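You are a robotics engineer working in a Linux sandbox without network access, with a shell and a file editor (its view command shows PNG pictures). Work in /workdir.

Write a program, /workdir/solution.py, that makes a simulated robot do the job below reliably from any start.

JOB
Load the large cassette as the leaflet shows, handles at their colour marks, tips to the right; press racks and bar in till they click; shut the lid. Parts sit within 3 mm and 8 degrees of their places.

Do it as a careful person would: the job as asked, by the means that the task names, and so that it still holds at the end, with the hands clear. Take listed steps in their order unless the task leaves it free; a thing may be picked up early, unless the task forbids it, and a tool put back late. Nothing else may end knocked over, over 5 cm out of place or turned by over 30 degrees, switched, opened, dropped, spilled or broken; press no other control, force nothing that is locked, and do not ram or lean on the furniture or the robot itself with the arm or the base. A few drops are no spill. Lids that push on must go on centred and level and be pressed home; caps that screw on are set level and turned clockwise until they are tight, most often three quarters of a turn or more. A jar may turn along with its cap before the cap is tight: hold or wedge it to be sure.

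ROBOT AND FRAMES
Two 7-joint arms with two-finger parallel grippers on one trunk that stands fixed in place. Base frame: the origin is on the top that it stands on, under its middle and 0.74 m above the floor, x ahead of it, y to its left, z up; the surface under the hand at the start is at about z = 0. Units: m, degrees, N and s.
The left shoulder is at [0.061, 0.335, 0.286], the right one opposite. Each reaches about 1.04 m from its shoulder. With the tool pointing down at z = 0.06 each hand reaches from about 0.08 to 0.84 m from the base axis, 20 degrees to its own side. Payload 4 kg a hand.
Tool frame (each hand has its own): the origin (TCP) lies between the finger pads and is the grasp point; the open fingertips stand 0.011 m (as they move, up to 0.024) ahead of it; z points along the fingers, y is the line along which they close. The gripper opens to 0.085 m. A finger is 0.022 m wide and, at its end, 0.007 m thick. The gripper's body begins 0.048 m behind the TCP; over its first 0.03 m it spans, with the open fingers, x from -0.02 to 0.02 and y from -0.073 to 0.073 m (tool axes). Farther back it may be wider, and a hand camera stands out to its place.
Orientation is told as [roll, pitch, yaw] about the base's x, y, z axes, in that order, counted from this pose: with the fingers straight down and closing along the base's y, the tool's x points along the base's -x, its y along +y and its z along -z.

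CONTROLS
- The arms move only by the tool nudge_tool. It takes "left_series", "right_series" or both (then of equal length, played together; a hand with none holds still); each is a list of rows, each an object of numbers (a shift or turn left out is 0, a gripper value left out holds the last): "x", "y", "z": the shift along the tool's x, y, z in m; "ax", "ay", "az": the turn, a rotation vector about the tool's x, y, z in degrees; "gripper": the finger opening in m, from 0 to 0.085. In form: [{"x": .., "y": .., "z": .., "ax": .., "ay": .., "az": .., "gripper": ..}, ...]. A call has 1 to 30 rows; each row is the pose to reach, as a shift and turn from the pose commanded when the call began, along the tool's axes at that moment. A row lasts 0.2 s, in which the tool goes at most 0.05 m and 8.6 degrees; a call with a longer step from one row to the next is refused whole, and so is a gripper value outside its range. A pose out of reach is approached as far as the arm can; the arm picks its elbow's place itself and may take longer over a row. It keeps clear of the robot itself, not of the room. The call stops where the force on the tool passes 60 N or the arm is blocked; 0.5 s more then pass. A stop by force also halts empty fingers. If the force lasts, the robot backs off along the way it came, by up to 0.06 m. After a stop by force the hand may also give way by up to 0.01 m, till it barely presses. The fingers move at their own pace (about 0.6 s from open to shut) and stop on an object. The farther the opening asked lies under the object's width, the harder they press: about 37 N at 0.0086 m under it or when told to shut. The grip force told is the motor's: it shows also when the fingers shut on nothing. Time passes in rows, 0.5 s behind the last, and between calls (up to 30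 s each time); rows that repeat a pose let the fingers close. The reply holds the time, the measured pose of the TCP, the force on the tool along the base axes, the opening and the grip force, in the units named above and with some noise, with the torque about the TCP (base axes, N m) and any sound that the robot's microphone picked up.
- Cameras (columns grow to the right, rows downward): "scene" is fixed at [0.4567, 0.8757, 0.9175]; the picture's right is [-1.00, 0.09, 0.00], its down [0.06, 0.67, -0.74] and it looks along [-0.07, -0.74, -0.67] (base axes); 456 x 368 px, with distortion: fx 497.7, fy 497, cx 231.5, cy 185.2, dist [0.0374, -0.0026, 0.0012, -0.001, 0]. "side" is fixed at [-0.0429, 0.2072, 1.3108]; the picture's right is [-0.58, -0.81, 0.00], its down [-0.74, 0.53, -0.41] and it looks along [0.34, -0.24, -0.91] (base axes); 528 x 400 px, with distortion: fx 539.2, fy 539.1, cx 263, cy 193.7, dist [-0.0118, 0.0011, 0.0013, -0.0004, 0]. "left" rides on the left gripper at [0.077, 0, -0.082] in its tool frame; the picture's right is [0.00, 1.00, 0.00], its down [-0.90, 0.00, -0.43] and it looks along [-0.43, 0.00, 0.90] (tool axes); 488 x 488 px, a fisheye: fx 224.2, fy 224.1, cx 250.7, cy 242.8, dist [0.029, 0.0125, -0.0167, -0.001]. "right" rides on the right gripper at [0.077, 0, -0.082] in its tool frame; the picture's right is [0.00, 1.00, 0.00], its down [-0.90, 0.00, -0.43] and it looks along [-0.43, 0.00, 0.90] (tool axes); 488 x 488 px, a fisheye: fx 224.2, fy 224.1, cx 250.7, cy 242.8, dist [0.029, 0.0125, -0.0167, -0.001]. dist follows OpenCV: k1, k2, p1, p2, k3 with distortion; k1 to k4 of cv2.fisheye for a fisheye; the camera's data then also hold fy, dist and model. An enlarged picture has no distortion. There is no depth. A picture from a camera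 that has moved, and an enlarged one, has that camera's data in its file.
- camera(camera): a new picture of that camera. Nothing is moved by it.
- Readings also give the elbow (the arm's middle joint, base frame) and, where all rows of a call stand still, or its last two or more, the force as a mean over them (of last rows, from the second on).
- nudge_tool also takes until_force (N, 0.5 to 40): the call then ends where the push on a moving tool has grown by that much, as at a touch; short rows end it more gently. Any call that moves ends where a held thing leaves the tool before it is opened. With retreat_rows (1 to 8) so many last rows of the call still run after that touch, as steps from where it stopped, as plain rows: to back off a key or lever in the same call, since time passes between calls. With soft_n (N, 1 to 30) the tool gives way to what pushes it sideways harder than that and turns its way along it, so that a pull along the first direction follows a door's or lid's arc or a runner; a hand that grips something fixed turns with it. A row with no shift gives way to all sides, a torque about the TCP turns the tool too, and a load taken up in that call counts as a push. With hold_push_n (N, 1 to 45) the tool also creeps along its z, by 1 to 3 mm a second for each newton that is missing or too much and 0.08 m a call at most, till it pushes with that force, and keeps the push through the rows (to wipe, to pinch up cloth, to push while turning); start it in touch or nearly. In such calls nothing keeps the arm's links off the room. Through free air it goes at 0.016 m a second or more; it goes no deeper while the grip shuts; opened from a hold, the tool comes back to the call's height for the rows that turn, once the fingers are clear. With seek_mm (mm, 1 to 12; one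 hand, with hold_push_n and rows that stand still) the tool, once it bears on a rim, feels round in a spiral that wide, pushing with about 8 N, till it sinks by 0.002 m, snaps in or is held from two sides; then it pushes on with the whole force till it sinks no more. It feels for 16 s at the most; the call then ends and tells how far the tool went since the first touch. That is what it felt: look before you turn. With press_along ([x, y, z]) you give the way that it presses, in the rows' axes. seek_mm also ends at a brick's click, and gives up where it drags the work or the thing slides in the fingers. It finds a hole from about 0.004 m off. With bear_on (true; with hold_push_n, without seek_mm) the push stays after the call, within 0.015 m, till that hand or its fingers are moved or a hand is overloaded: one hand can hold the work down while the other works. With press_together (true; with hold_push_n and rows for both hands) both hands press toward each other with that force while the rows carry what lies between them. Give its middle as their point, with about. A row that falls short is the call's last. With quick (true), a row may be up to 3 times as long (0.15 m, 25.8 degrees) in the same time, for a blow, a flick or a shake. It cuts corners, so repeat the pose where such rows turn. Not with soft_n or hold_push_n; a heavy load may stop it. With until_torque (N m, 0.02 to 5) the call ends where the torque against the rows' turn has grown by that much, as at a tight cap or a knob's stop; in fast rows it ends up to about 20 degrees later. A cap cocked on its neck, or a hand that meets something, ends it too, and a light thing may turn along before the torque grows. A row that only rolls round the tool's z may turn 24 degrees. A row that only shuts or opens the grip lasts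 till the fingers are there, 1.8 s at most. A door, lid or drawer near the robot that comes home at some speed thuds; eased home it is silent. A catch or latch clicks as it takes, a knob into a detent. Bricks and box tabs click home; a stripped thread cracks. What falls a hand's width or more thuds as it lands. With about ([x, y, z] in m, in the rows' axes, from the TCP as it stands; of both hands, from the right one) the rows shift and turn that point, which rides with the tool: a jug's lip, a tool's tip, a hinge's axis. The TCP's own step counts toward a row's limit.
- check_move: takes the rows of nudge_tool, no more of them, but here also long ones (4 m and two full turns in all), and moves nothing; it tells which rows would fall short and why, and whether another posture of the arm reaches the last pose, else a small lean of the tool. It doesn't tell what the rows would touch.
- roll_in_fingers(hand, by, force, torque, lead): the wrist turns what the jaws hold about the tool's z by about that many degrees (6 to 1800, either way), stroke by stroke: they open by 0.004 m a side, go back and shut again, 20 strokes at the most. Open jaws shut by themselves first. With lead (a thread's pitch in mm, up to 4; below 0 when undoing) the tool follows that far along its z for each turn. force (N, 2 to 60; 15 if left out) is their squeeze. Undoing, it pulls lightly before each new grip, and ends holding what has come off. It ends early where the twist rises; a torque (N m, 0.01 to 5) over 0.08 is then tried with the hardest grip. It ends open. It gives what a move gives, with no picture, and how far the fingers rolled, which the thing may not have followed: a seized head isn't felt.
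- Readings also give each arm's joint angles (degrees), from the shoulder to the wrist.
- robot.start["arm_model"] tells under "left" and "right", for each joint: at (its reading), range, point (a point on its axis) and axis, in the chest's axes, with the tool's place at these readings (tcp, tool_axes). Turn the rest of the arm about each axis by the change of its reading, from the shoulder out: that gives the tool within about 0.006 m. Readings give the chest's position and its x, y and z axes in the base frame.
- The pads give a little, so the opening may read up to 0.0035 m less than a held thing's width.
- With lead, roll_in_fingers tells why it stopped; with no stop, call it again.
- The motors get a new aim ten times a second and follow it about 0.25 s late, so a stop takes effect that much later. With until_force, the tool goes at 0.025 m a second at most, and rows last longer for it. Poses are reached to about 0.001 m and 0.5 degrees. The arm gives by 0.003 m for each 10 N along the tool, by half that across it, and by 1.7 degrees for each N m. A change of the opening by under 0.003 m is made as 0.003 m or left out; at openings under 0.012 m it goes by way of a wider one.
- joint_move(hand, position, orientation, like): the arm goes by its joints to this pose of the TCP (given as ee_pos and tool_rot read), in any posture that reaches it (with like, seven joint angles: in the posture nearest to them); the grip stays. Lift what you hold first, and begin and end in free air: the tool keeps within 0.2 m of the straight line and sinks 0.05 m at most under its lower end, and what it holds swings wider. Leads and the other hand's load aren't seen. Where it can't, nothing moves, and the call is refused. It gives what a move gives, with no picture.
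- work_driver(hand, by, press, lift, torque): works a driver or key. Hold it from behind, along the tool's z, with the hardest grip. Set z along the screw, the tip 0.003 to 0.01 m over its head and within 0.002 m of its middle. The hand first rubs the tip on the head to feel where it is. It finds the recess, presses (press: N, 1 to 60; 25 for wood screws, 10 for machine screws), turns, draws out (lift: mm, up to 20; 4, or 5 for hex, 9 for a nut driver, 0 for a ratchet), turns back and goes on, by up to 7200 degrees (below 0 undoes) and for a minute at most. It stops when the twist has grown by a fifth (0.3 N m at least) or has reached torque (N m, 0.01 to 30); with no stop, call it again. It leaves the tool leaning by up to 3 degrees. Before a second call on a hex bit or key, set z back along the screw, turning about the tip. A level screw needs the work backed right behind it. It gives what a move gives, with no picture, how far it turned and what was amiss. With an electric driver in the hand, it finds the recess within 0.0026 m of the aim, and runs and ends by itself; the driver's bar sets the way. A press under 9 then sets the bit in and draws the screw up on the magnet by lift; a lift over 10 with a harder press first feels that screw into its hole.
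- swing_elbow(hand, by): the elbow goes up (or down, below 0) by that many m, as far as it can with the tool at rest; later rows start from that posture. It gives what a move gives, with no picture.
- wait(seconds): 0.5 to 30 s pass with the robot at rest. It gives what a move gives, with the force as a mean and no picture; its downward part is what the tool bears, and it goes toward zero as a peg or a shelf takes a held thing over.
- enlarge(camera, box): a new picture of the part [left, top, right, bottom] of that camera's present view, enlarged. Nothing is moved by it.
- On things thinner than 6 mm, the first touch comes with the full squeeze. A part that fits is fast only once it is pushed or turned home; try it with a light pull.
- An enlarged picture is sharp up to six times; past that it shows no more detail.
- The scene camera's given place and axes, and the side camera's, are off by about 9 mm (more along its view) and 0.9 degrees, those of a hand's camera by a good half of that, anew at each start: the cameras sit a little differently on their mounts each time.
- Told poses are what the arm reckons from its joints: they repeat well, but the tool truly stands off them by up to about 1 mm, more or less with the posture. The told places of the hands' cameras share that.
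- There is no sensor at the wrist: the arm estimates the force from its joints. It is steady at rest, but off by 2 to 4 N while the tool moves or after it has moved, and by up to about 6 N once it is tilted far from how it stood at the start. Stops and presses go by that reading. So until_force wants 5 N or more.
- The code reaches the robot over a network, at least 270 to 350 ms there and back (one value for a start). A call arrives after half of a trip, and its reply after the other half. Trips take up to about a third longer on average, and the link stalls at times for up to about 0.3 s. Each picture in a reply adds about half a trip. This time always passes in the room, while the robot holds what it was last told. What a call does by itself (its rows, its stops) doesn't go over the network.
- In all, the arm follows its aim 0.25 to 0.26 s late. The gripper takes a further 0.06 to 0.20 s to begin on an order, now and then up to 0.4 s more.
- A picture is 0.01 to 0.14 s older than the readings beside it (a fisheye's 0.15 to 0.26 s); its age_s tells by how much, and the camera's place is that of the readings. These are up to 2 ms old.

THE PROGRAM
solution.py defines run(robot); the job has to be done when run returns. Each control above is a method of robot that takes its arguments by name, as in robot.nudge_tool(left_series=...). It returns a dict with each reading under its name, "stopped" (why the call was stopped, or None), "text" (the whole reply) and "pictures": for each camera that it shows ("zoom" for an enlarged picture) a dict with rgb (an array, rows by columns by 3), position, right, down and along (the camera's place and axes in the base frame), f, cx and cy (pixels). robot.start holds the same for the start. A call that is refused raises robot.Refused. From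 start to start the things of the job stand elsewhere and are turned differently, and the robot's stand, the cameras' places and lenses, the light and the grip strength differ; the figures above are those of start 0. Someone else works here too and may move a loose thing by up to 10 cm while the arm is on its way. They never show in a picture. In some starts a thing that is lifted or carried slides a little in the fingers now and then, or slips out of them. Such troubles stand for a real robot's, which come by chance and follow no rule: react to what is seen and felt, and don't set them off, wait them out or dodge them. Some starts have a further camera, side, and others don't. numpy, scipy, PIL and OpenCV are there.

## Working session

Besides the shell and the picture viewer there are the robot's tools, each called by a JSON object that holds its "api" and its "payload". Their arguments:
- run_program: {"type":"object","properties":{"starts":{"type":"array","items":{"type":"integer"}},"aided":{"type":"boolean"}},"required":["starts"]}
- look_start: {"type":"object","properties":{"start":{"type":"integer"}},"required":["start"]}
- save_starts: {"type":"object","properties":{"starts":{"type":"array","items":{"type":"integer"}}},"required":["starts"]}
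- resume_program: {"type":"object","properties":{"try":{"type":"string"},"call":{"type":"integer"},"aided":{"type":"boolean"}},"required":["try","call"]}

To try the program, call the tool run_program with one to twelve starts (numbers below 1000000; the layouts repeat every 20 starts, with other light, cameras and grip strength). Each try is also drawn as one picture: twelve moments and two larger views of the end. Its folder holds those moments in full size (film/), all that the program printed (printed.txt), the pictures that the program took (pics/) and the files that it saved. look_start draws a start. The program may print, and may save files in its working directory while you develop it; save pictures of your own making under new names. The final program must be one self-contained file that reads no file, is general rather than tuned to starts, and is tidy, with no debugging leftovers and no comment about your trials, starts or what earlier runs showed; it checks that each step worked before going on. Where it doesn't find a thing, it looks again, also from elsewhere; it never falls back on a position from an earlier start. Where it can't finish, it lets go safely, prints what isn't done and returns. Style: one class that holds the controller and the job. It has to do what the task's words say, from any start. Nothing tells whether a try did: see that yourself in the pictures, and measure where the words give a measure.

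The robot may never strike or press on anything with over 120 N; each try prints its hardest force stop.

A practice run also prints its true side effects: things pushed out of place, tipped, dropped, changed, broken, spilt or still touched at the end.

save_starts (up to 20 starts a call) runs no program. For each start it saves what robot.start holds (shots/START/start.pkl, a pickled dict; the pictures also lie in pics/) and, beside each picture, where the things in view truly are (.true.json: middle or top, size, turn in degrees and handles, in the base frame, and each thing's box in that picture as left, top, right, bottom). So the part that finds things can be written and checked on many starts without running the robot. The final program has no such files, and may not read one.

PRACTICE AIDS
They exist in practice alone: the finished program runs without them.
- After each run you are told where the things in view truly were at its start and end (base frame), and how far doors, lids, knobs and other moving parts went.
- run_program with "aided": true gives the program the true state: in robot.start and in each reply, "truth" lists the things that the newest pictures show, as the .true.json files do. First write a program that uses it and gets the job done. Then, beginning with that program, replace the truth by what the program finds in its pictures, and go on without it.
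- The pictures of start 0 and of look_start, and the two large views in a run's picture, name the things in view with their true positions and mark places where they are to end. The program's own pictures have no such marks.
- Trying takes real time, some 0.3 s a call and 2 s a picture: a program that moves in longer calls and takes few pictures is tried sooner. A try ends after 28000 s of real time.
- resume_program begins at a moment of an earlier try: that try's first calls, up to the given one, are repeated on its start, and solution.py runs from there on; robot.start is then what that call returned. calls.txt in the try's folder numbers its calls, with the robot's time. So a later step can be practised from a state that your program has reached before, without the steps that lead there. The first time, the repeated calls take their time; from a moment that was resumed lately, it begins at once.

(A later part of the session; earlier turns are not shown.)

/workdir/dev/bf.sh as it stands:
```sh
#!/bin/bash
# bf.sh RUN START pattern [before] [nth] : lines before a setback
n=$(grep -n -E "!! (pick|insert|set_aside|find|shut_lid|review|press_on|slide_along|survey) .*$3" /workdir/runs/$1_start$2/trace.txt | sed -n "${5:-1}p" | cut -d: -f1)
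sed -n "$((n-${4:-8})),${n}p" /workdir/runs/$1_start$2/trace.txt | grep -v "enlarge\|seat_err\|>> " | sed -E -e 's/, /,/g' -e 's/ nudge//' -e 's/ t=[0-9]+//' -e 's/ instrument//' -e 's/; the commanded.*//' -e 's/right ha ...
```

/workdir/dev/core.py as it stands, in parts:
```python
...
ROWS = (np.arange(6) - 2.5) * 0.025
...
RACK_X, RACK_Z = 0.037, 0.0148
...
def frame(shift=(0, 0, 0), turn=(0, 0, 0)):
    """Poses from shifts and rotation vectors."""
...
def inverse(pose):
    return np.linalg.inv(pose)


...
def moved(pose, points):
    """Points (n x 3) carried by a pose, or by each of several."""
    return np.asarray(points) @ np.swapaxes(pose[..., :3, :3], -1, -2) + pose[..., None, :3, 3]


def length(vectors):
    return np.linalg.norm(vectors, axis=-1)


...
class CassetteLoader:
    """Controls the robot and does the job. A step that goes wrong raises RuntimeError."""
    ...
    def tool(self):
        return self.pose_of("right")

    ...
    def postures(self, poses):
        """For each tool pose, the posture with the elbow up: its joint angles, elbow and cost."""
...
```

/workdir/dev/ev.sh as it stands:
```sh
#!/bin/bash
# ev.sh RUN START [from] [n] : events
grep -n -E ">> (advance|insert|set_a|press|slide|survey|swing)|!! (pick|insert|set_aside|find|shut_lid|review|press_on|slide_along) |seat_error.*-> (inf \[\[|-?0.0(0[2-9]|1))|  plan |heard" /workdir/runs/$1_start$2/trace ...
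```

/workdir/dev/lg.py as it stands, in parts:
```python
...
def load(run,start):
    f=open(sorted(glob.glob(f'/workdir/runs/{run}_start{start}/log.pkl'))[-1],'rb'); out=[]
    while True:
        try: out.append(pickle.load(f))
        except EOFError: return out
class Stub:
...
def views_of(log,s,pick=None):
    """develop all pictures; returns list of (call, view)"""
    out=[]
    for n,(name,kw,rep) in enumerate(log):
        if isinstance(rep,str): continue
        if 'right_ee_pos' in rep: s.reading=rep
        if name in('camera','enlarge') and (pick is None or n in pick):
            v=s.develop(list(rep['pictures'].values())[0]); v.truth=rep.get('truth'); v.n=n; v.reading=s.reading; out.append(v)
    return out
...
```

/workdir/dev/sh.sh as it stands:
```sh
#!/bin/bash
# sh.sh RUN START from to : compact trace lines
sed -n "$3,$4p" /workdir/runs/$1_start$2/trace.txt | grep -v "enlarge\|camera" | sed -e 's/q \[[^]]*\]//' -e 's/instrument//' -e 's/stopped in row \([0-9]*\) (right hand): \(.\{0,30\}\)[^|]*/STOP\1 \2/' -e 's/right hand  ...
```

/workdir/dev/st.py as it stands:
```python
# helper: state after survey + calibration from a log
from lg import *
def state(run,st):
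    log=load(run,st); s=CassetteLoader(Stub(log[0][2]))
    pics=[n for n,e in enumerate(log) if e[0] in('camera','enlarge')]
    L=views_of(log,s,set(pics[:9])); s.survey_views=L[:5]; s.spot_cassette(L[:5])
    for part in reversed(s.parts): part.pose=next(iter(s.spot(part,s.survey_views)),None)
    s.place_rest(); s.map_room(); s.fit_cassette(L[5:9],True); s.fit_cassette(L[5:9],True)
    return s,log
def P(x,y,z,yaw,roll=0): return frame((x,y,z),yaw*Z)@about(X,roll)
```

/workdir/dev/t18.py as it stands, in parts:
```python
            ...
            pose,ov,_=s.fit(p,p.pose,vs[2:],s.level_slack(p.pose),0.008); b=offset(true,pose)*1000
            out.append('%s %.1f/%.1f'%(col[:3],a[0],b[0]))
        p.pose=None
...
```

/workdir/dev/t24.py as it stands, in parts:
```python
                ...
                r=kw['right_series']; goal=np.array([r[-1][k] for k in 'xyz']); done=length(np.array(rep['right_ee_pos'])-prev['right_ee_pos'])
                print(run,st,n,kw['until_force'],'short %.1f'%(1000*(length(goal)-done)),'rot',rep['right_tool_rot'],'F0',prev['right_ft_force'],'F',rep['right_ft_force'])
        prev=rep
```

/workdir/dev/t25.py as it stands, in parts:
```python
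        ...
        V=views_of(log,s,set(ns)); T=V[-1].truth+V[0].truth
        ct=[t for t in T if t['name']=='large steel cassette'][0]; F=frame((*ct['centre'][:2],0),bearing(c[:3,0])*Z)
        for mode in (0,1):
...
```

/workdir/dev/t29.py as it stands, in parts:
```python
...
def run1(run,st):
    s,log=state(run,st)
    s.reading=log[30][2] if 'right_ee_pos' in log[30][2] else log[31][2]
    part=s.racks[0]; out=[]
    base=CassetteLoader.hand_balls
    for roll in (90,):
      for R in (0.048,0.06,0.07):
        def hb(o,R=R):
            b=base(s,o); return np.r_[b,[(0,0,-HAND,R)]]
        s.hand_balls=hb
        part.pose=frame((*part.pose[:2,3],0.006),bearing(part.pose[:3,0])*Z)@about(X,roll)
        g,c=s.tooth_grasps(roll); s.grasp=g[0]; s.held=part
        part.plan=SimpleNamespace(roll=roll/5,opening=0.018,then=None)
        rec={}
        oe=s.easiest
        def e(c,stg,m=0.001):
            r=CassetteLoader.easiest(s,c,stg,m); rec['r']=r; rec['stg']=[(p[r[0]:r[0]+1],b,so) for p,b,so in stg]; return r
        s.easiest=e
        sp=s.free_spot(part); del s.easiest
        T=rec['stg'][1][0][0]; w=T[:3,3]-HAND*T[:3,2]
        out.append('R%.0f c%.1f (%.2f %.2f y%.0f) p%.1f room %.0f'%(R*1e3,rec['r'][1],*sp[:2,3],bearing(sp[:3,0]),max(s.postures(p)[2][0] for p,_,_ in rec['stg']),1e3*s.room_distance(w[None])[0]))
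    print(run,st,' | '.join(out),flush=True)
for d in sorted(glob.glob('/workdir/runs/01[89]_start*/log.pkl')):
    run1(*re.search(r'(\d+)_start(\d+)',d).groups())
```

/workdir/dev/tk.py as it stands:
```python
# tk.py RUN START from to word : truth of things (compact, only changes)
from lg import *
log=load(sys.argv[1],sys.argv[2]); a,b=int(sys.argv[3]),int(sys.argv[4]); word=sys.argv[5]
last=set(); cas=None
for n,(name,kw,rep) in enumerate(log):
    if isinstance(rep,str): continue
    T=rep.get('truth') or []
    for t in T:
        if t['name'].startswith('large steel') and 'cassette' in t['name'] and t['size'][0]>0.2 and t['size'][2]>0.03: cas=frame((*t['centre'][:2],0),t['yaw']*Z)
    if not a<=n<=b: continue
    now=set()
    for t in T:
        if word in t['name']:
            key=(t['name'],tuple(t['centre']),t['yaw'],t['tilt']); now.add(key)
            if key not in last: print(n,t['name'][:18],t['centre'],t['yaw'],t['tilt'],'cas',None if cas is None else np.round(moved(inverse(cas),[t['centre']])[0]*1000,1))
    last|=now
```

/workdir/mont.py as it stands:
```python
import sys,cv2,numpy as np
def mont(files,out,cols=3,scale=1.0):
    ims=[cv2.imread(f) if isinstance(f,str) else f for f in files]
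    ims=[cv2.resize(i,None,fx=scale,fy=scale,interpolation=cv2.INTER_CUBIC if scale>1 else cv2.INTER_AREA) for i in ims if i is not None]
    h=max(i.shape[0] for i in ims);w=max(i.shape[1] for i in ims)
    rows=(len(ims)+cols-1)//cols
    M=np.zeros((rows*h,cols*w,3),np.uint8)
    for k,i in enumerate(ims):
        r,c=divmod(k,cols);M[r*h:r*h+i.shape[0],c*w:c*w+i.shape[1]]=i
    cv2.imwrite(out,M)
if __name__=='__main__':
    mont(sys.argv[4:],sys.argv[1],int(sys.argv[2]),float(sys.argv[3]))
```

```bash
cd /workdir/dev; sed -i 's/s.grasp=g\[0\]/s.grasp=g[2]/; s/for R in (0.048,0.06,0.07)/for R in (0.048,0.062)/; s/for roll in (90,)/for roll in (-90,)/' t29.py; time python t29.py
```

```text
018 20 R48 c1.9 (0.62 -0.42 y-165) p1.0 room 59 | R62 c2.3 (0.51 -0.45 y180) p2.0 room 80
018 21 R48 c10.4 (0.16 -0.07 y45) p9.1 room 163 | R62 c10.4 (0.16 -0.07 y45) p9.1 room 163
018 22 R48 c4.1 (0.55 -0.31 y-150) p3.4 room 67 | R62 c4.7 (0.62 -0.28 y-135) p3.6 room 86
018 28 R48 c1.7 (0.48 -0.21 y-165) p1.3 room 124 | R62 c1.7 (0.48 -0.21 y-165) p1.3 room 124
018 35 R48 c9.1 (0.48 -0.42 y-165) p5.2 room 137 | R62 c9.5 (0.62 -0.10 y-30) p5.9 room 80
018 38 R48 c6.6 (0.44 -0.42 y180) p3.5 room 103 | R62 c8.0 (0.48 -0.42 y-165) p5.2 room 163
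018 44 R48 c1.3 (0.62 -0.66 y-60) p0.4 room 70 | R62 c1.5 (0.62 -0.63 y-60) p0.7 room 105
018 46 R48 c2.5 (0.55 -0.52 y165) p0.4 room 66 | R62 c2.6 (0.58 -0.28 y-150) p1.8 room 157
019 63 R48 c2.7 (0.69 -0.52 y-60) p1.6 room 70 | R62 c2.8 (0.30 -0.66 y120) p1.5 room 83
019 65 R48 c6.1 (0.37 -0.42 y180) p5.8 room 167 | R62 c6.1 (0.37 -0.42 y180) p5.8 room 167
019 67 R48 c2.2 (0.65 -0.35 y-150) p1.3 room 75 | R62 c2.2 (0.65 -0.35 y-150) p1.3 room 75
019 69 R48 c0.9 (0.62 -0.59 y165) p0.0 room 83 | R62 c0.9 (0.62 -0.59 y165) p0.0 room 83
019 70 R48 c1.2 (0.65 -0.21 y-150) p0.1 room 95 | R62 c1.4 (0.65 -0.24 y-150) p0.3 room 95
019 71 R48 c1.1 (0.55 -0.24 y-165) p0.7 room 71 | R62 c1.4 (0.58 -0.21 y-150) p0.8 room 123
019 72 R48 c1.7 (0.55 -0.31 y-165) p1.4 room 109 | R62 c1.7 (0.55 -0.31 y-165) p1.4 room 109
019 73 R48 c1.9 (0.65 -0.35 y-150) p1.3 room 86 | R62 c2.5 (0.58 -0.38 y-165) p1.4 room 73
019 74 R48 c11.7 (0.44 -0.10 y-165) p6.3 room 97 | R62 c11.7 (0.44 -0.10 y-165) p6.3 room 97
019 76 R48 c2.7 (0.51 0.18 y-90) p0.9 room 131 | R62 c3.1 (0.51 0.18 y-90) p0.9 room 131
019 77 R48 c2.9 (0.37 -0.03 y-135) p1.5 room 80 | R62 c3.2 (0.30 -0.10 y-150) p2.6 room 92
019 79 R48 c4.7 (0.41 -0.10 y-135) p2.7 room 100 | R62 c6.1 (0.69 -0.42 y-60) p4.7 room 75
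real	1m53.987s
user	1m57.299s
sys	0m1.626s
```

```bash
cd /workdir/dev; ./ev.sh 019 77 | tail -32; python tk.py 019 77 300 460 orange
```

```text
337:>> advance [black P(.521 -.153 .019 y141 p-0 r-0)]
349:>> slide_along [black P(.521 -.152 .019 y142 p-0 r0)]
369:>> advance [blue P(.306 .156 .019 y106 p0 r0)]
383: plan c=2 seat -.015 y0 r7 roll=0 g=P(.010 -.008 .016 y180 p0 r152) 
394:>> insert []
418:>> advance [yellow P(.367 .174 .019 y106 p0 r-0)]
430: plan c=0 seat -.015 y0 r0 roll=0 g=P(.010 -.002 .018 y180 p0 r173) 
441:>> insert []
465:>> advance [red P(.214 .128 .019 y107 p0 r0)]
476: plan c=0 seat -.015 y0 r0 roll=0 g=P(.010 -.002 .018 y180 p0 r173) 
487:>> insert []
513:>> advance [green P(.337 .166 .019 y106 p0 r-0)]
524: plan c=0 seat -.015 y0 r0 roll=0 g=P(.010 -.002 .018 y180 p0 r173) 
535:>> insert []
563:>> advance [purple P(.246 .138 .019 y106 p0 r-0)]
573: plan c=0 seat -.015 y0 r0 roll=0 g=P(.005 .000 .020 y180 p-10 r180) 
584:>> insert []
614:>> advance [holding bar P(.434 -.355 .008 y-176 p4 r-0)]
623: plan c=27 seat=None roll=40 g=P(-.065 .025 .000 y40 p0 r90) 
635: !! pick the fingers missed the holding bar
659:>> advance [holding bar P(.433 -.360 .007 y-176 p-0 r90)]
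668: plan c=30 seat=None roll=40 g=P(-.065 .025 .000 y40 p0 r90) 
678: !! pick the fingers missed the holding bar
703:>> advance [holding bar P(.432 -.361 .007 y-177 p-0 r90)]
712: plan c=29 seat=None roll=40 g=P(-.062 .025 .000 y-150 p-0 r-90) 
720: !! pick the fingers missed the holding bar
744:>> advance [holding bar P(.430 -.362 .007 y-178 p-0 r90)]
753: plan c=25 seat=None roll=0 g=P(-.062 .000 .022 y180 p-30 r180) 
765:>> set_aside []
776:>> advance [holding bar P(.650 -.315 .005 y-90 p0 r0)]
785: plan c=0 seat .000 y-90 r0 roll=0 g=P(.004 .000 .022 y-0 p-10 r180) 
797:>> insert []
300 orange holding bar [0.433, -0.359, 0.005] 93.0 0 cas [-73.7 154.4   5. ]
369 orange holding bar [0.433, -0.361, 0.005] 92.0 1 cas [-74.9 156.    5. ]
370 orange holding bar [0.433, -0.361, 0.005] 92.0 0 cas [-74.9 156.    5. ]
388 orange holding bar [0.433, -0.362, 0.005] 92.0 0 cas [-75.5 156.7   5. ]
406 orange holding bar [0.433, -0.362, 0.005] 91.0 1 cas [-75.5 156.7   5. ]
407 orange holding bar [0.433, -0.362, 0.005] 91.0 0 cas [-75.5 156.7   5. ]
424 orange holding bar [0.433, -0.363, 0.005] 91.0 0 cas [-76.1 157.5   5. ]
425 orange holding bar [0.453, -0.362, 0.052] 91.0 0 cas [-91.3 144.4  52. ]
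426 orange holding bar [0.453, -0.361, 0.052] 91.0 0 cas [-90.7 143.6  52. ]
427 orange holding bar [0.542, -0.346, 0.05] 136.0 9 cas [-151.5   77.    50. ]
428 orange holding bar [0.651, -0.313, 0.065] -180.0 0 cas [-217.1  -16.1   65. ]
429 orange holding bar [0.651, -0.312, 0.066] -180.0 0 cas [-216.5  -16.9   66. ]
430 orange holding bar [0.65, -0.311, 0.023] -180.0 1 cas [-215.1  -17.    23. ]
431 orange holding bar [0.65, -0.31, 0.008] 180.0 0 cas [-214.5  -17.8    8. ]
432 orange holding bar [0.65, -0.31, 0.005] 180.0 0 cas [-214.5  -17.8    5. ]
445 orange holding bar [0.65, -0.31, 0.005] -180.0 0 cas [-214.5  -17.8    5. ]
446 orange holding bar [0.65, -0.317, 0.056] 180.0 0 cas [-218.8  -12.3   56. ]
447 orange holding bar [0.65, -0.317, 0.057] 180.0 0 cas [-218.8  -12.3   57. ]
448 orange holding bar [0.556, -0.251, 0.074] -106.0 7 cas [-104.1   -6.5   74. ]
449 orange holding bar [0.472, -0.192, 0.089] -38.0 0 cas [-1.6 -1.2 89. ]
451 orange holding bar [0.47, -0.191, 0.049] -38.0 0 cas [ 0.6 -0.8 49. ]
452 orange holding bar [0.47, -0.191, 0.037] -38.0 1 cas [ 0.6 -0.8 37. ]
453 orange holding bar [0.471, -0.191, 0.031] -38.0 0 cas [ 0. -0. 31.]
457 orange holding bar [0.471, -0.191, 0.03] -38.0 0 cas [ 0. -0. 30.]
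459 orange holding bar [0.471, -0.191, 0.029] -38.0 0 cas [ 0. -0. 29.]
```

```bash
cd /workdir/dev; python tk.py 019 77 0 300 orange; ./sh.sh 019 77 614 636 170; cat pv.py
```

```text
0 orange holding bar [0.433, -0.359, 0.005] 93.0 0 cas [-74.1 156.6   5. ]
>> advance [holding bar P(0.4342 -0.3556 0.0088 y-176.6 p4.5 r-0.3)]
>> find [holding bar P(0.4342 -0.3556 0.0088 y-176.6 p4.5 r-0.3)]
#356 t=686 [0.4115,-0.4375,0.1452] [0.0,-0.2,-150.1] F [0.8,-0.1,-0.5] g 0.0148  
   measure holding bar P(0.4327 -0.3588 0.0050 y-176.9 p-0.0 r0.0) -> True  ov=0.93/1.00
#358 t=689 [0.3554,-0.4906,0.2537] [0.0,0.3,180.0] F [0.5,1.3,1.1] g 0.0148  
   measure holding bar P(0.4314 -0.3592 0.0070 y-176.8 p-0.0 r90.0) -> True  ov=0.90/1.00
   seat_error holding bar P(0.4314 -0.3592 0.0070 y-176.8 p-0.0 r90.0) -> inf [] 
   plan holding bar P(0.4314 -0.3592 0.0070 y-176.8 p-0.0 r90.0) -> plan c=27.4 seat=None roll=40.0 g=P(-0.0654 0.0250 0.0000 y40.0 p0.0 r90.0)  
>> pick [holding bar P(0.4314 -0.3592 0.0070 y-176.8 p-0.0 r90.0)]
#360 t=693 [0.3837,-0.48,0.2514] [15.6,-3.9,108.8] F [-1.9,4.1,-0.2] g 0.0148  
#361 swing t=695 [0.3835,-0.4801,0.2514] [15.5,-3.9,108.8] F [-1.0,3.8,-0.6] g 0.0148  oor
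#362 t=698 [0.4088,-0.472,0.2505] [19.9,25.3,43.2] F [-1.6,3.0,1.2] g 0.0148  
#363 swing t=700 [0.4088,-0.4721,0.2505] [20.0,25.2,43.4] F [1.0,2.6,-0.6] g 0.0148  oor
#364 t=704 [0.5347,-0.3531,0.0788] [0.4,40.3,3.2] F [0.4,1.6,1.0] g 0.0148  
#365 t=706 [0.5348,-0.3532,0.0778] [0.4,40.3,3.2] F [1.0,1.0,0.0] g 0.0207  
#367 t=708 [0.5172,-0.3553,0.0548] [0.0,40.0,2.9] F [0.2,2.6,0.7] g 0.0207  
#368 t=711 [0.4987,-0.3579,0.032] [-0.1,39.9,3.4] F [0.3,2.4,1.2] g 0.0207  
#369 t=712 [0.4988,-0.3579,0.0323] [-0.1,39.9,3.4] F [0.3,2.3,1.6] g 0.014  
  !! pick the fingers missed the holding bar
  !! advance the fingers missed the holding bar
# pv.py RUN START call call ... : picture + labels
from lg import *
log=load(sys.argv[1],sys.argv[2]); s=CassetteLoader(Stub(log[0][2]))
pick=[int(x) for x in sys.argv[3:]]
first=[n for n,e in enumerate(log) if e[0]=='camera'][:1]
V=[v for v in views_of(log,s,set(pick+first)) if v.n in pick]
mont([bgr(v) for v in V]+[labels(v) for v in V],'/workdir/v/a.png',len(V),min(0.5,1.4/len(V)))
```

```bash
cd /workdir/dev; grep -n -B7 -m1 '!! .*fell short' ../runs/019_start79/trace.txt | cut -c1-220; echo; ./bf.sh 019 79 'met some' 9; python tk.py 019 79 0 70 rack
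```

```text
 measure first rack P(0.5098 -0.4897 0.0060 y105.0 p0.0 r90.0) -> True ov=0.93/1.00
 plan first rack P(0.5098 -0.4897 0.0060 y105.0 p0.0 r90.0) -> plan c=0.0 seat=None roll=18.0 g=P(-0.0000 0.0217 0.0187 y-90.0 p80.0 r-180.0) 
#53 [0.5381,-0.4812,0.0868] [0.1,-10.3,-165.1] F [-0.7,-0.2,0.1] g 0.0289 q [-14,45,1,82,5,62,27] 
#54 [0.538,-0.4815,0.0866] [0.1,-10.3,-165.0] F [-0.6,-0.2,0.1] g 0.0178 q [-14,45,1,82,5,62,27] 
#56 [0.5325,-0.4842,0.0572] [-0.1,-9.9,-165.0] F [0.1,-0.1,0.9] g 0.0178 q [-15,47,1,85,5,57,27] 
#57 [0.5295,-0.4842,0.0344] [0.0,-9.8,-165.0] F [0.7,0.5,0.8] g 0.0178 q [-15,49,1,86,5,54,27] stopped in row 10 (right hand): the force on the tool changed by as much as was asked
 !! pick the fingers met something by the first rack
0 notched rack [0.383, -0.514, 0.006] 67.0 90 cas [205.   52.9   6. ]
0 notched rack [0.152, -0.583, 0.006] -77.0 90 cas [ 265.9 -180.4    6. ]
38 notched rack [0.152, -0.583, 0.006] -74.0 90 cas [ 265.9 -180.4    6. ]
39 notched rack [0.167, -0.579, 0.056] -71.0 90 cas [ 262.4 -165.3   56. ]
40 notched rack [0.167, -0.579, 0.056] -75.0 90 cas [ 262.4 -165.3   56. ]
41 notched rack [0.349, -0.532, 0.06] 150.0 90 cas [221.8  18.3  60. ]
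42 notched rack [0.51, -0.489, 0.065] -115.0 90 cas [184.4 180.7  65. ]
43 notched rack [0.51, -0.489, 0.066] -122.0 89 cas [184.4 180.7  66. ]
44 notched rack [0.51, -0.491, 0.022] -155.0 89 cas [186.4 180.6  22. ]
45 notched rack [0.51, -0.49, 0.007] -157.0 89 cas [185.4 180.6   7. ]
46 notched rack [0.51, -0.49, 0.006] -165.0 90 cas [185.4 180.6   6. ]
56 notched rack [0.523, -0.536, 0.006] -164.0 90 cas [231.8 192.    6. ]
57 notched rack [0.529, -0.556, 0.006] 23.0 90 cas [252.  197.3   6. ]
58 notched rack [0.529, -0.556, 0.006] -164.0 90 cas [252.  197.3   6. ]
```

```bash
cd /workdir/dev; ./bf.sh 019 65 'does not go' 16; grep -n "does not go" ../runs/019_start65/trace.txt;  echo; ./bf.sh 019 74 'does not go' 16; echo; ./bf.sh 019 73 'does not go' 14
```

```text
#128 [0.2005,0.1196,0.0913] [0.0,-0.1,104.5] F [0.5,-0.2,0.0] g 0.0227 q [84,37,17,99,-14,46,-135] 
#130 [0.1979,0.1187,0.06] [0.0,0.0,104.5] F [0.8,0.2,-1.6] g 0.0227 q [83,40,16,101,-16,41,-134] 
#131 [0.1973,0.1187,0.0316] [0.0,0.0,104.5] F [0.1,0.0,0.1] g 0.0227 q [82,43,15,102,-17,37,-134] 
#132 [0.1974,0.1185,0.0318] [-0.2,0.3,104.5] F [0.2,1.2,-0.4] g 0.0122 q [83,43,15,102,-17,38,-134] 
#133 [0.1971,0.1188,0.0828] [0.1,-0.1,104.4] F [0.4,1.7,-0.8] g 0.0122 q [83,38,16,100,-14,44,-136] 
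 check_grasp -> . in tool P(-0.0006 0.0020 -0.0222 y-0.1 p-0.1 r-0.0) ov=0.93/1.00
#135 [0.3409,-0.1225,0.0972] [-0.1,0.1,-178.0] F [-0.3,0.8,-1.8] g 0.0122 q [31,25,-6,122,5,34,-39] 
 check_grasp -> . in tool P(-0.0006 0.0021 -0.0218 y0.1 p-0.1 r-0.1) ov=0.93/1.00
 fit_cassette -> 0.9935 P(0.3416 -0.0879 0.0000 y-87.9 p0.0 r0.0) 
#137 [0.3419,-0.1233,0.0565] [0.2,-0.3,-177.7] F [0.9,-0.3,0.5] g 0.0122 q [32,31,-5,123,6,27,-40] 
#138 [0.3402,-0.122,0.0425] [-0.1,0.3,-178.1] F [0.9,-0.5,7.1] g 0.0122 q [33,32,-5,125,7,23,-41] 
#139 [0.34,-0.1216,0.0425] [-0.1,0.2,-178.0] F [0.1,0.2,-0.4] g 0.0122 q [33,33,-5,124,7,23,-41] stopped in row 3 (right hand): the force on the tool changed by as much as was asked
 !! insert the second rack does not go in
212:  !! insert the second rack does not go in
213:  !! advance the second rack does not go in
262:  !! insert the second rack does not go in
263:  !! advance the second rack does not go in

#153 [0.5406,-0.3493,0.0337] [-0.4,10.0,-165.0] F [0.3,1.3,1.0] g 0.012 q [-17,42,-18,109,21,23,0] 
#154 [0.5333,-0.3509,0.0841] [0.2,10.4,-165.4] F [0.4,0.9,-2.5] g 0.012 q [-19,35,-21,109,19,29,2] 
 check_grasp -> . in tool P(-0.0001 0.0008 -0.0238 y-179.7 p-9.9 r-0.1) ov=0.94/0.95
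#156 [0.3844,-0.2915,0.1403] [2.6,2.9,-114.4] F [0.3,0.1,-1.5] g 0.012 q [-28,20,-42,125,21,38,38] 
#157 [0.2748,-0.2082,0.1402] [-2.8,3.8,-44.7] F [-0.3,0.4,-0.8] g 0.012 q [-26,24,-67,131,27,46,76] 
#158 swing [0.2753,-0.2077,0.1403] [-2.7,3.8,-44.9] F [-1.8,0.0,0.7] g 0.012 q [-3,14,-34,131,7,41,99] oor: row 1
#159 [0.2051,-0.0851,0.0974] [-0.2,9.6,-0.1] F [0.2,1.1,-0.6] g 0.012 q [21,28,-40,127,16,37,108] 
#160 swing [0.2051,-0.0853,0.0976] [-0.2,9.6,-0.1] F [-0.9,-0.3,-0.9] g 0.012 q [41,23,-13,128,-4,36,131] oor: row 1
 check_grasp -> . in tool P(0.0001 0.0009 -0.0234 y-180.0 p-9.8 r-0.2) ov=0.94/0.95
 fit_cassette -> 1.0000 P(0.2012 -0.0463 0.0000 y-89.8 p0.0 r0.0) 
#162 [0.2053,-0.0836,0.0575] [-0.2,9.6,-0.1] F [-0.2,1.1,0.3] g 0.012 q [42,30,-12,130,-3,28,130] 
#163 [0.2044,-0.0836,0.0439] [0.2,9.3,0.4] F [2.7,0.7,7.9] g 0.012 q [42,32,-12,131,-4,24,131] 
#164 [0.2047,-0.0832,0.0439] [-0.2,9.9,0.2] F [2.7,-0.6,1.4] g 0.012 q [42,32,-12,130,-4,25,131] stopped in row 3 (right hand): the force on the tool changed by as much as was asked
 !! insert the second rack does not go in

#119 [0.3553,0.1642,0.0392] [-21.3,9.4,112.8] F [0.0,1.0,-1.4] g 0.0212 q [86,51,27,91,2,33,-137] 
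#120 [0.3552,0.1642,0.0394] [-21.1,8.9,112.8] F [0.3,1.3,-0.8] g 0.0099 q [86,51,27,91,2,33,-137] 
#121 [0.3395,0.1651,0.087] [-21.3,9.4,112.8] F [-0.4,-0.6,-1.3] g 0.0099 q [89,46,29,90,2,39,-137] 
 check_grasp -> . in tool P(0.0093 0.0001 -0.0185 y-179.8 p-10.1 r-20.8) ov=0.84/0.95
#123 [0.3383,0.1841,0.2993] [-19.5,6.2,129.7] F [-0.9,2.9,-1.0] g 0.0099 q [83,29,24,75,2,63,-114] 
#124 [0.3409,0.0446,0.3011] [-30.5,4.7,176.0] F [0.1,1.7,-1.5] g 0.0099 q [49,6,8,110,-29,42,-26] 
#125 [0.3401,-0.0641,0.0949] [-35.1,8.1,-173.1] F [-0.9,2.0,-0.4] g 0.0099 q [23,30,8,138,-93,37,81] 
 check_grasp -> . in tool P(0.0089 -0.0001 -0.0165 y-179.8 p-5.9 r-20.7) ov=0.96/0.95
 fit_cassette -> 0.9956 P(0.3597 -0.1106 0.0000 y12.7 p0.0 r0.0) 
#127 [0.3403,-0.0611,0.0533] [-34.9,4.5,-170.9] F [0.1,3.9,-0.4] g 0.0099 q [23,38,7,134,-93,38,84] 
#128 [0.3412,-0.0607,0.0442] [-34.9,4.7,-170.6] F [0.6,0.5,-1.9] g 0.0099 q [23,40,7,134,-95,38,86] stopped in row 6 (right hand): the force on the tool changed by as much as was asked
 !! insert the blue does not go in
```

```bash
cd /workdir/dev; python tk.py 019 65 128 141 rack; ./sh.sh 019 65 250 263 200;  python tk.py 019 65 160 180 rack; echo; python tk.py 019 74 150 166 rack; echo;  python tk.py 019 73 119 130 blue
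```

```text
128 notched rack [0.198, 0.119, 0.009] 14.0 0 cas [-210.9 -135.7    9. ]
128 notched rack [0.34, -0.05, 0.015] -88.0 0 cas [-37.    0.3  15. ]
132 notched rack [0.197, 0.118, 0.009] 14.0 0 cas [-209.9 -136.8    9. ]
133 notched rack [0.196, 0.118, 0.06] 14.0 1 cas [-209.9 -137.8   60. ]
135 notched rack [0.341, -0.122, 0.074] 92.0 0 cas [35.  -1.2 74. ]
136 notched rack [0.34, -0.123, 0.074] 92.0 0 cas [35.9 -2.3 74. ]
137 notched rack [0.341, -0.123, 0.034] 92.0 1 cas [36.  -1.3 34. ]
138 notched rack [0.34, -0.122, 0.02] 92.0 0 cas [35.  -1.2 20. ]
138 notched rack [0.339, -0.05, 0.015] -88.0 0 cas [-37.    0.3  15. ]
139 notched rack [0.34, -0.121, 0.02] 93.0 0 cas [34.  -1.2 20. ]
140 notched rack [0.341, -0.122, 0.07] 92.0 0 cas [35.  -0.2 70. ]
141 notched rack [0.265, -0.088, 0.164] 91.0 0 cas [ -1.6 -75.  164. ]
#163 t=318 [0.1952,0.0706,0.0318] [-0.1,0.0,-119.8] F [0.9,-0.3,0.4] g 0.0122  
#164 t=320 [0.1955,0.0695,0.0833] [-0.1,0.0,-119.8] F [0.3,0.1,-1.9] g 0.0122  
   check_grasp  -> . in tool P(0.0001 0.0021 -0.0220 y0.2 p0.0 r-0.0) ov=0.92/1.00
>> insert []
#166 t=324 [0.3425,-0.1222,0.0976] [0.3,0.3,-178.5] F [0.3,0.0,-0.7] g 0.0122  
   check_grasp  -> . in tool P(0.0000 0.0021 -0.0219 y0.4 p0.2 r-0.0) ov=0.93/1.00
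   fit_cassette  -> 0.9935 P(0.3411 -0.0875 0.0000 y-87.9 p0.0 r0.0) 
#168 t=326 [0.3416,-0.122,0.0565] [-0.1,0.3,-178.2] F [0.8,-0.9,-1.2] g 0.0122  
#169 t=330 [0.3403,-0.1211,0.0426] [-0.2,0.6,-178.3] F [-1.4,-1.0,7.6] g 0.0122  
#170 t=332 [0.3401,-0.1207,0.0426] [0.1,0.3,-178.3] F [0.0,-0.8,0.5] g 0.0122  STOP3 the force on the tool changed 
  !! insert the second rack does not go in
  !! advance the second rack does not go in
160 notched rack [0.193, 0.071, 0.009] 150.0 0 cas [-163.  -141.4    9. ]
160 notched rack [0.339, -0.05, 0.015] -88.0 0 cas [-37.    0.3  15. ]
163 notched rack [0.194, 0.07, 0.009] 150.0 0 cas [-162.  -140.4    9. ]
164 notched rack [0.195, 0.069, 0.061] 150.0 0 cas [-161.  -139.5   61. ]
166 notched rack [0.342, -0.123, 0.075] 92.0 1 cas [36.   0.7 75. ]
167 notched rack [0.342, -0.122, 0.075] 92.0 1 cas [35.   0.8 75. ]
168 notched rack [0.341, -0.122, 0.034] 92.0 0 cas [35.  -0.2 34. ]
169 notched rack [0.34, -0.121, 0.02] 92.0 0 cas [34.  -1.2 20. ]
170 notched rack [0.339, -0.121, 0.02] 92.0 0 cas [33.9 -2.2 20. ]
171 notched rack [0.34, -0.121, 0.07] 92.0 1 cas [34.  -1.2 70. ]
172 notched rack [0.264, -0.088, 0.164] 91.0 0 cas [ -1.7 -76.  164. ]
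173 notched rack [0.265, -0.088, 0.165] 91.0 0 cas [ -1.6 -75.  165. ]
174 notched rack [0.391, -0.022, 0.23] 30.0 0 cas [-63.2  53.2 230. ]
176 notched rack [0.286, 0.025, 0.146] 101.0 0 cas [-113.8  -50.1  146. ]
177 notched rack [0.192, 0.068, 0.067] 165.0 0 cas [-160.1 -142.5   67. ]
178 notched rack [0.192, 0.068, 0.068] 165.0 0 cas [-160.1 -142.5   68. ]
179 notched rack [0.192, 0.07, 0.023] 165.0 1 cas [-162.1 -142.4   23. ]
180 notched rack [0.193, 0.07, 0.01] 165.0 1 cas [-162.  -141.4   10. ]

150 notched rack [0.202, -0.009, 0.015] 90.0 0 cas [-37.   0.  15.]
150 notched rack [0.545, -0.347, 0.009] -75.0 0 cas [301. 343.   9.]
153 notched rack [0.546, -0.348, 0.009] -75.0 0 cas [302. 344.   9.]
154 notched rack [0.539, -0.35, 0.059] -75.0 1 cas [304. 337.  59.]
156 notched rack [0.387, -0.291, 0.112] -25.0 8 cas [245. 185. 112.]
157 notched rack [0.274, -0.208, 0.112] 45.0 7 cas [162.  72. 112.]
158 notched rack [0.274, -0.207, 0.112] 45.0 7 cas [161.  72. 112.]
159 notched rack [0.202, -0.085, 0.069] 90.0 1 cas [39. -0. 69.]
160 notched rack [0.202, -0.085, 0.07] 90.0 1 cas [39. -0. 70.]
162 notched rack [0.202, -0.083, 0.03] 90.0 1 cas [37. -0. 30.]
163 notched rack [0.201, -0.083, 0.016] 90.0 1 cas [37. -1. 16.]
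165 notched rack [0.2, -0.084, 0.067] 90.0 1 cas [38. -2. 67.]
166 notched rack [0.202, -0.122, 0.16] 0.0 9 cas [ 76.  -0. 160.]

119 blue mirror [0.369, 0.154, 0.019] -64.0 15 cas [ 67.2 255.4  19. ]
120 blue mirror [0.369, 0.154, 0.019] -64.0 11 cas [ 67.2 255.4  19. ]
121 blue mirror [0.353, 0.155, 0.067] -64.0 10 cas [ 51.8 260.   67. ]
122 blue mirror [0.353, 0.154, 0.067] -64.0 11 cas [ 51.6 259.   67. ]
123 blue mirror [0.353, 0.179, 0.278] -47.0 13 cas [ 57.2 283.4 278. ]
124 blue mirror [0.355, 0.056, 0.282] 1.0 4 cas [ 31.5 163.1 282. ]
125 blue mirror [0.353, -0.048, 0.077] 12.0 3 cas [ 6.2 62.2 77. ]
126 blue mirror [0.352, -0.048, 0.077] 12.0 2 cas [ 5.2 62.4 77. ]
127 blue mirror [0.351, -0.045, 0.035] 15.0 4 cas [ 4.9 65.6 35. ]
128 blue mirror [0.352, -0.045, 0.027] 13.0 3 cas [ 5.9 65.4 27. ]
129 blue mirror [0.351, -0.045, 0.077] 13.0 3 cas [ 4.9 65.6 77. ]
130 blue mirror [0.305, -0.141, 0.23] 30.0 38 cas [-61.5 -17.6 230. ]
```

```bash
cd /workdir/dev; cat > t30.py <<'E'
from lg import *
import re
R=[]
for d in sorted(glob.glob('/workdir/runs/01[6-9]_start*/log.pkl')):
    run,st=re.search(r'(\d+)_start(\d+)',d).groups()
    L=open(d.replace('log.pkl','trace.txt')).read().split('\n')
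    log=load(run,st); s=CassetteLoader(Stub(log[0][2]))
    part=None; ys=[]
    for i,l in enumerate(L):
        if l.startswith('>> advance'): part=l.split('[')[1].split()[0]
        if l.startswith('>> insert'):
            y=None
            for m in L[i+1:i+25]:
                if '!!' in m or '>>' in m: break
                g=re.search(r'check_grasp.*in tool P\((\S+) (\S+) (\S+)',m)
                if g: y=float(g[2])
                g=re.match(r'#(\d+) nudge',m)
                if g and y is not None:
                    rep=log[int(g[1])][2]; T=rep.get('truth') or []; s.reading=rep
                    c=[t for t in T if t['name']=='large steel cassette']
                    word={'first':'notched','second':'notched','holding':'orange'}.get(part,part)
                    c2=[t for t in T if t['name'].startswith(word) and t['centre'][2]>0.028 and length(np.array(t['centre'])-s.tool[:3,3])<0.09]
                    if c and c2:
                        F=frame((*c[0]['centre'][:2],0),c[0]['yaw']*Z); p=moved(inverse(F),[c2[0]['centre']])[0]
                        ty=(inverse(F)@s.tool)[:3,1]
                        if word=='notched': e=(p[0]-np.copysign(RACK_X,p[0]))*np.sign(ty[0])
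                        elif word=='orange': e=p[0]*np.sign(ty[0])
                        else: e=(p[1]-ROWS[abs(ROWS-p[1]).argmin()])*np.sign(ty[1])
                        true_y=moved(inverse(s.tool),[c2[0]['centre']])[0,1]
                        R.append((int(st),{'notched':0,'orange':1,'black':3}.get(word,2),y*1e3,true_y*1e3,e*1e3)); ys.append('%s %.1f/%.1f'%(word[0],y*1e3,e*1e3))
                    break
    if max(abs(r[2]) for r in R if r[0]==int(st))>1.2: print(run,st,' '.join(ys))
R=np.array(R); np.save('lat.npy',R)
for k in range(4):
    r=R[(R[:,1]==k)&(abs(R[:,4])<4)]
    print(k,len(r),'meas y sd %.2f true y sd %.2f err mean %.2f sd %.2f'%(r[:,2].std(),r[:,3].std(),r[:,4].mean(),r[:,4].std()),'slope',np.polyfit(r[:,2],r[:,4],1) if k<3 else '','true~meas',np.polyfit(r[:,2],r[:,3],1) if k<3 else '')
E
python t30.py
```

```text
016 4 n -2.1/1.1 n -2.0/1.2 b -0.0/-1.5 b -1.8/1.0 y -2.0/0.6 b -0.0/-1.7 r -2.4/1.2 g -2.5/0.1 p -1.8/1.0 o -1.7/0.2
016 6 n 1.0/-1.0 n 0.8/-1.0 b -0.0/-1.0 b 1.1/-1.1 y 0.7/-1.6 r 0.7/0.1 g 0.3/0.7 p 1.3/0.1 o 0.7/0.4
018 21 n -1.4/-0.0 n -1.6/1.0 b 0.0/-1.5 b -1.7/0.5 y -1.8/1.5 r -1.5/0.5 g -1.7/0.5 p -1.5/0.5 o -1.7/-1.0
018 35 n 1.4/-0.1 n 1.4/-0.3 b -0.0/-0.2 b 1.4/-2.2 y 1.4/-1.1 r 1.2/-1.6 g 0.9/-0.3 p 1.3/-1.3 o 1.4/-0.0
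018 44 n 1.4/-0.9 n 1.4/-0.1 b 0.0/0.8 b 1.7/-0.6 b 1.5/-1.1 y 1.7/-0.5 r 1.4/-0.5 g 1.5/-1.6 p 1.7/-0.8 o 1.6/0.2
019 65 n 2.1/-2.0 n 2.1/-1.0 n 2.1/-2.0 n 2.0/-1.0 b 0.0/1.3 b 2.3/-0.7 y 1.9/-2.5 r 1.7/-1.6 g 1.7/-0.6 p 1.9/-0.6 o 2.1/-1.0
019 67 n -1.1/1.9 n -1.4/0.8 b -0.0/-0.4 b -1.6/2.1 y -1.3/0.6 r -1.5/0.4 g -1.3/0.5 p -1.5/0.5 o -1.6/1.0
0 68 meas y sd 0.89 true y sd 0.42 err mean -0.08 sd 0.89 slope [-0.5512 -0.0242] true~meas [-0.0277  0.0605]
1 31 meas y sd 0.88 true y sd 0.54 err mean -0.09 sd 0.87 slope [-0.2364 -0.0804] true~meas [-0.0835  0.0251]
2 163 meas y sd 0.88 true y sd 0.48 err mean -0.08 sd 0.83 slope [-0.4631 -0.0874] true~meas [-0.0911  0.0144]
3 34 meas y sd 0.00 true y sd 0.54 err mean -0.34 sd 0.90 slope  true~meas 
```

```bash
cd /workdir/dev; cat > t31.py <<'E'
from lg import *
import re
for d in sorted(glob.glob('/workdir/runs/01[7-9]_start*/log.pkl')):
    run,st=re.search(r'(\d+)_start(\d+)',d).groups()
    R=[]; s=CassetteLoader.__new__(CassetteLoader)
    for l in open(d.replace('log.pkl','trace.txt')):
        m=re.match(r'#(\d+) \w+ t=\d+ (\[[^]]*\]) (\[[^]]*\]).* q (\[[^]]*\])',l)
        if m and int(m[1])>4:
            s.reading={'right_ee_pos':eval(m[2]),'right_tool_rot':eval(m[3])}; q=eval(m[4])
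            R.append((int(m[1]),q[0]-s.postures(s.tool[None])[0][0,0],q[0],q[1],q[2],q[5]))
    R=np.array(R); d=abs(R[:,1])
    if d.max()>60: print(run,st,'max dev %.0f'%d.max(),'n>60/80/100/130:',[(d>t).sum() for t in (60,80,100,130)],'q1',R[:,2].min(),R[:,2].max(),'q2min',R[:,3].min(),'q6min',R[:,5].min(), len(R))
E
python t31.py | sed 's/np.int64(\([0-9]*\))/\1/g'; grep -n "^#" ../runs/019_start71/trace.txt | grep -v "enlarge\|camera" | awk 'NR>=22 && NR<=60' | sed -E 's/ F \[[^]]*\]//; s/right hand out.*//; s/, /,/g' | cut -d: -f2- | cut -c1-130
```

```text
018 28 max dev 179 n>60/80/100/130: [92, 92, 92, 90] q1 -168.0 112.0 q2min -66.0 q6min 16.0 312
019 63 max dev 79 n>60/80/100/130: [2, 0, 0, 0] q1 -82.0 56.0 q2min -14.0 q6min 17.0 280
019 70 max dev 181 n>60/80/100/130: [262, 261, 261, 260] q1 -175.0 49.0 q2min -91.0 q6min 23.0 283
019 71 max dev 165 n>60/80/100/130: [175, 174, 167, 98] q1 -24.0 176.0 q2min -71.0 q6min 17.0 382
#34 nudge t=84 [0.3421,-0.2927,0.0286] [0.0,-10.1,84.5] g 0.0144 q [2,32,8,138,-56,17,-36] 
#35 nudge t=86 [0.3418,-0.3001,0.0793] [0.0,-10.1,84.5] g 0.0144 q [11,23,21,136,-40,29,-51] 
#37 nudge t=90 [0.5149,-0.2851,0.0855] [-11.0,20.8,98.5] g 0.0144 q [52,41,46,114,-15,26,-82] 
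#38 swing t=93 [0.5152,-0.2852,0.0856] [-11.0,20.6,98.4] g 0.0144 q [39,36,27,114,15,26,-111] 
#39 nudge t=95 [0.6418,-0.2671,0.0942] [0.0,62.1,119.4] g 0.0144 q [58,67,44,87,31,45,-120] 
#40 swing t=98 [0.6421,-0.2666,0.0946] [-0.2,62.0,119.2] g 0.0144 q [44,60,17,87,58,59,-138] 
#42 nudge t=100 [0.6417,-0.2682,0.0498] [0.4,61.6,120.2] g 0.0144 q [44,65,18,86,59,56,-141] 
#43 nudge t=102 [0.6426,-0.2662,0.0355] [-0.3,61.3,119.6] g 0.0144 q [44,67,18,85,58,56,-142] 
#44 nudge t=103 [0.6427,-0.2661,0.0341] [-0.3,61.2,119.6] g 0.0176 q [44,67,18,85,58,56,-142] 
#45 nudge t=105 [0.6332,-0.2507,0.0445] [-0.4,61.2,119.6] g 0.0176 q [45,66,17,86,57,57,-142] 
#46 nudge t=106 [0.6199,-0.2289,0.0596] [-0.4,61.2,119.6] g 0.0176 q [48,64,16,85,56,60,-140] 
#47 nudge t=110 [0.6128,-0.2137,0.1456] [0.1,0.0,120.3] g 0.0176 q [2,44,-19,74,15,65,-82] 
#49 nudge t=112 [0.61,-0.2988,0.1457] [0.0,-0.1,119.9] g 0.0176 q [-8,43,-21,77,15,63,-74] 
#51 nudge t=117 [0.6487,-0.2758,0.0905] [0.0,-0.1,-150.3] g 0.0176 q [-13,56,-40,70,35,66,2] 
#52 swing t=119 [0.6486,-0.2758,0.0915] [0.1,-0.1,-150.4] g 0.0176 q [7,49,3,71,-3,60,26] 
#53 nudge t=120 [0.6486,-0.2756,0.0914] [0.1,-0.1,-150.3] g 0.0224 q [7,49,3,71,-3,60,26] 
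#55 nudge t=123 [0.6476,-0.2753,0.0603] [-0.3,0.1,-149.8] g 0.0224 q [6,52,3,73,-3,56,27] 
#56 nudge t=126 [0.6482,-0.2755,0.0315] [0.1,0.3,-150.4] g 0.0224 q [7,54,3,74,-3,52,26] 
#57 nudge t=127 [0.6481,-0.2756,0.0315] [0.1,0.3,-150.4] g 0.012 q [7,54,3,74,-3,52,26] 
#58 nudge t=129 [0.6485,-0.275,0.0839] [0.0,-0.4,-149.9] g 0.012 q [7,50,3,71,-2,59,26] 
#60 nudge t=133 [0.48,-0.1711,0.0905] [0.1,0.0,137.3] g 0.012 q [35,36,22,104,-18,44,-47] 
#61 nudge t=136 [0.2932,-0.0995,0.0963] [0.3,-0.1,86.5] g 0.012 q [74,26,39,126,-28,36,-108] 
#63 nudge t=138 [0.2942,-0.0984,0.0556] [-0.2,0.1,86.4] g 0.012 q [68,32,32,128,-35,29,-102] 
#64 nudge t=142 [0.2933,-0.0982,0.0386] [0.0,0.7,86.1] g 0.012 q [67,34,30,129,-38,26,-101] 
#65 nudge t=144 [0.2934,-0.0986,0.0386] [0.3,0.1,85.9] g 0.012 q [66,34,29,129,-38,26,-100] stopped in row 2 (right hand): the for
#66 nudge t=145 [0.2931,-0.0985,0.0385] [0.1,-0.1,86.4] g 0.012 q [65,34,28,129,-38,25,-99] 
#67 nudge t=146 [0.2934,-0.0985,0.0384] [0.2,-0.1,86.4] g 0.012 q [65,34,28,129,-38,26,-99] 
#68 nudge t=147 [0.2929,-0.0989,0.0376] [0.0,0.1,86.4] g 0.012 q [66,34,28,129,-38,25,-99] heard: snap
#69 nudge t=148 [0.2929,-0.0989,0.0375] [0.1,0.1,86.4] g 0.012 q [66,34,28,129,-38,25,-99] 
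#70 nudge t=150 [0.2929,-0.0989,0.0375] [0.0,0.1,86.4] g 0.0168 q [66,34,28,129,-38,25,-99] 
#71 nudge t=151 [0.2935,-0.0973,0.057] [-0.1,-0.4,86.4] g 0.0168 q [68,31,32,129,-35,28,-102] 
#72 nudge t=153 [0.2931,-0.0976,0.087] [-0.1,-0.4,86.4] g 0.0168 q [72,27,37,127,-30,34,-107] 
#73 nudge t=156 [0.2751,-0.1369,0.1394] [-0.1,-0.2,-178.2] g 0.0168 q [55,13,16,129,-6,39,-33] 
#74 nudge t=160 [0.257,-0.173,0.1872] [0.1,0.0,-89.8] g 0.0168 q [43,2,5,130,0,48,52] 
#76 nudge t=163 [0.3235,-0.0467,0.2525] [0.0,-0.2,-30.2] g 0.0168 q [46,14,-1,101,0,65,102] 
#78 nudge t=166 [0.422,-0.1796,0.1455] [-0.4,0.1,-90.2] g 0.0168 q [34,24,16,111,-9,47,76] 
#80 nudge t=170 [0.4421,-0.1886,0.1432] [0.1,0.2,-150.1] g 0.0168 q [42,27,31,109,-18,49,27] 
#82 nudge t=174 [0.4211,-0.1487,0.1159] [2.6,-0.7,-72.5] g 0.0168 q [34,26,8,113,-4,38,85] 
#83 nudge t=177 [0.3982,-0.1088,0.0887] [0.1,-5.1,4.3] g 0.0168 q [28,29,-10,116,14,31,136] 
```

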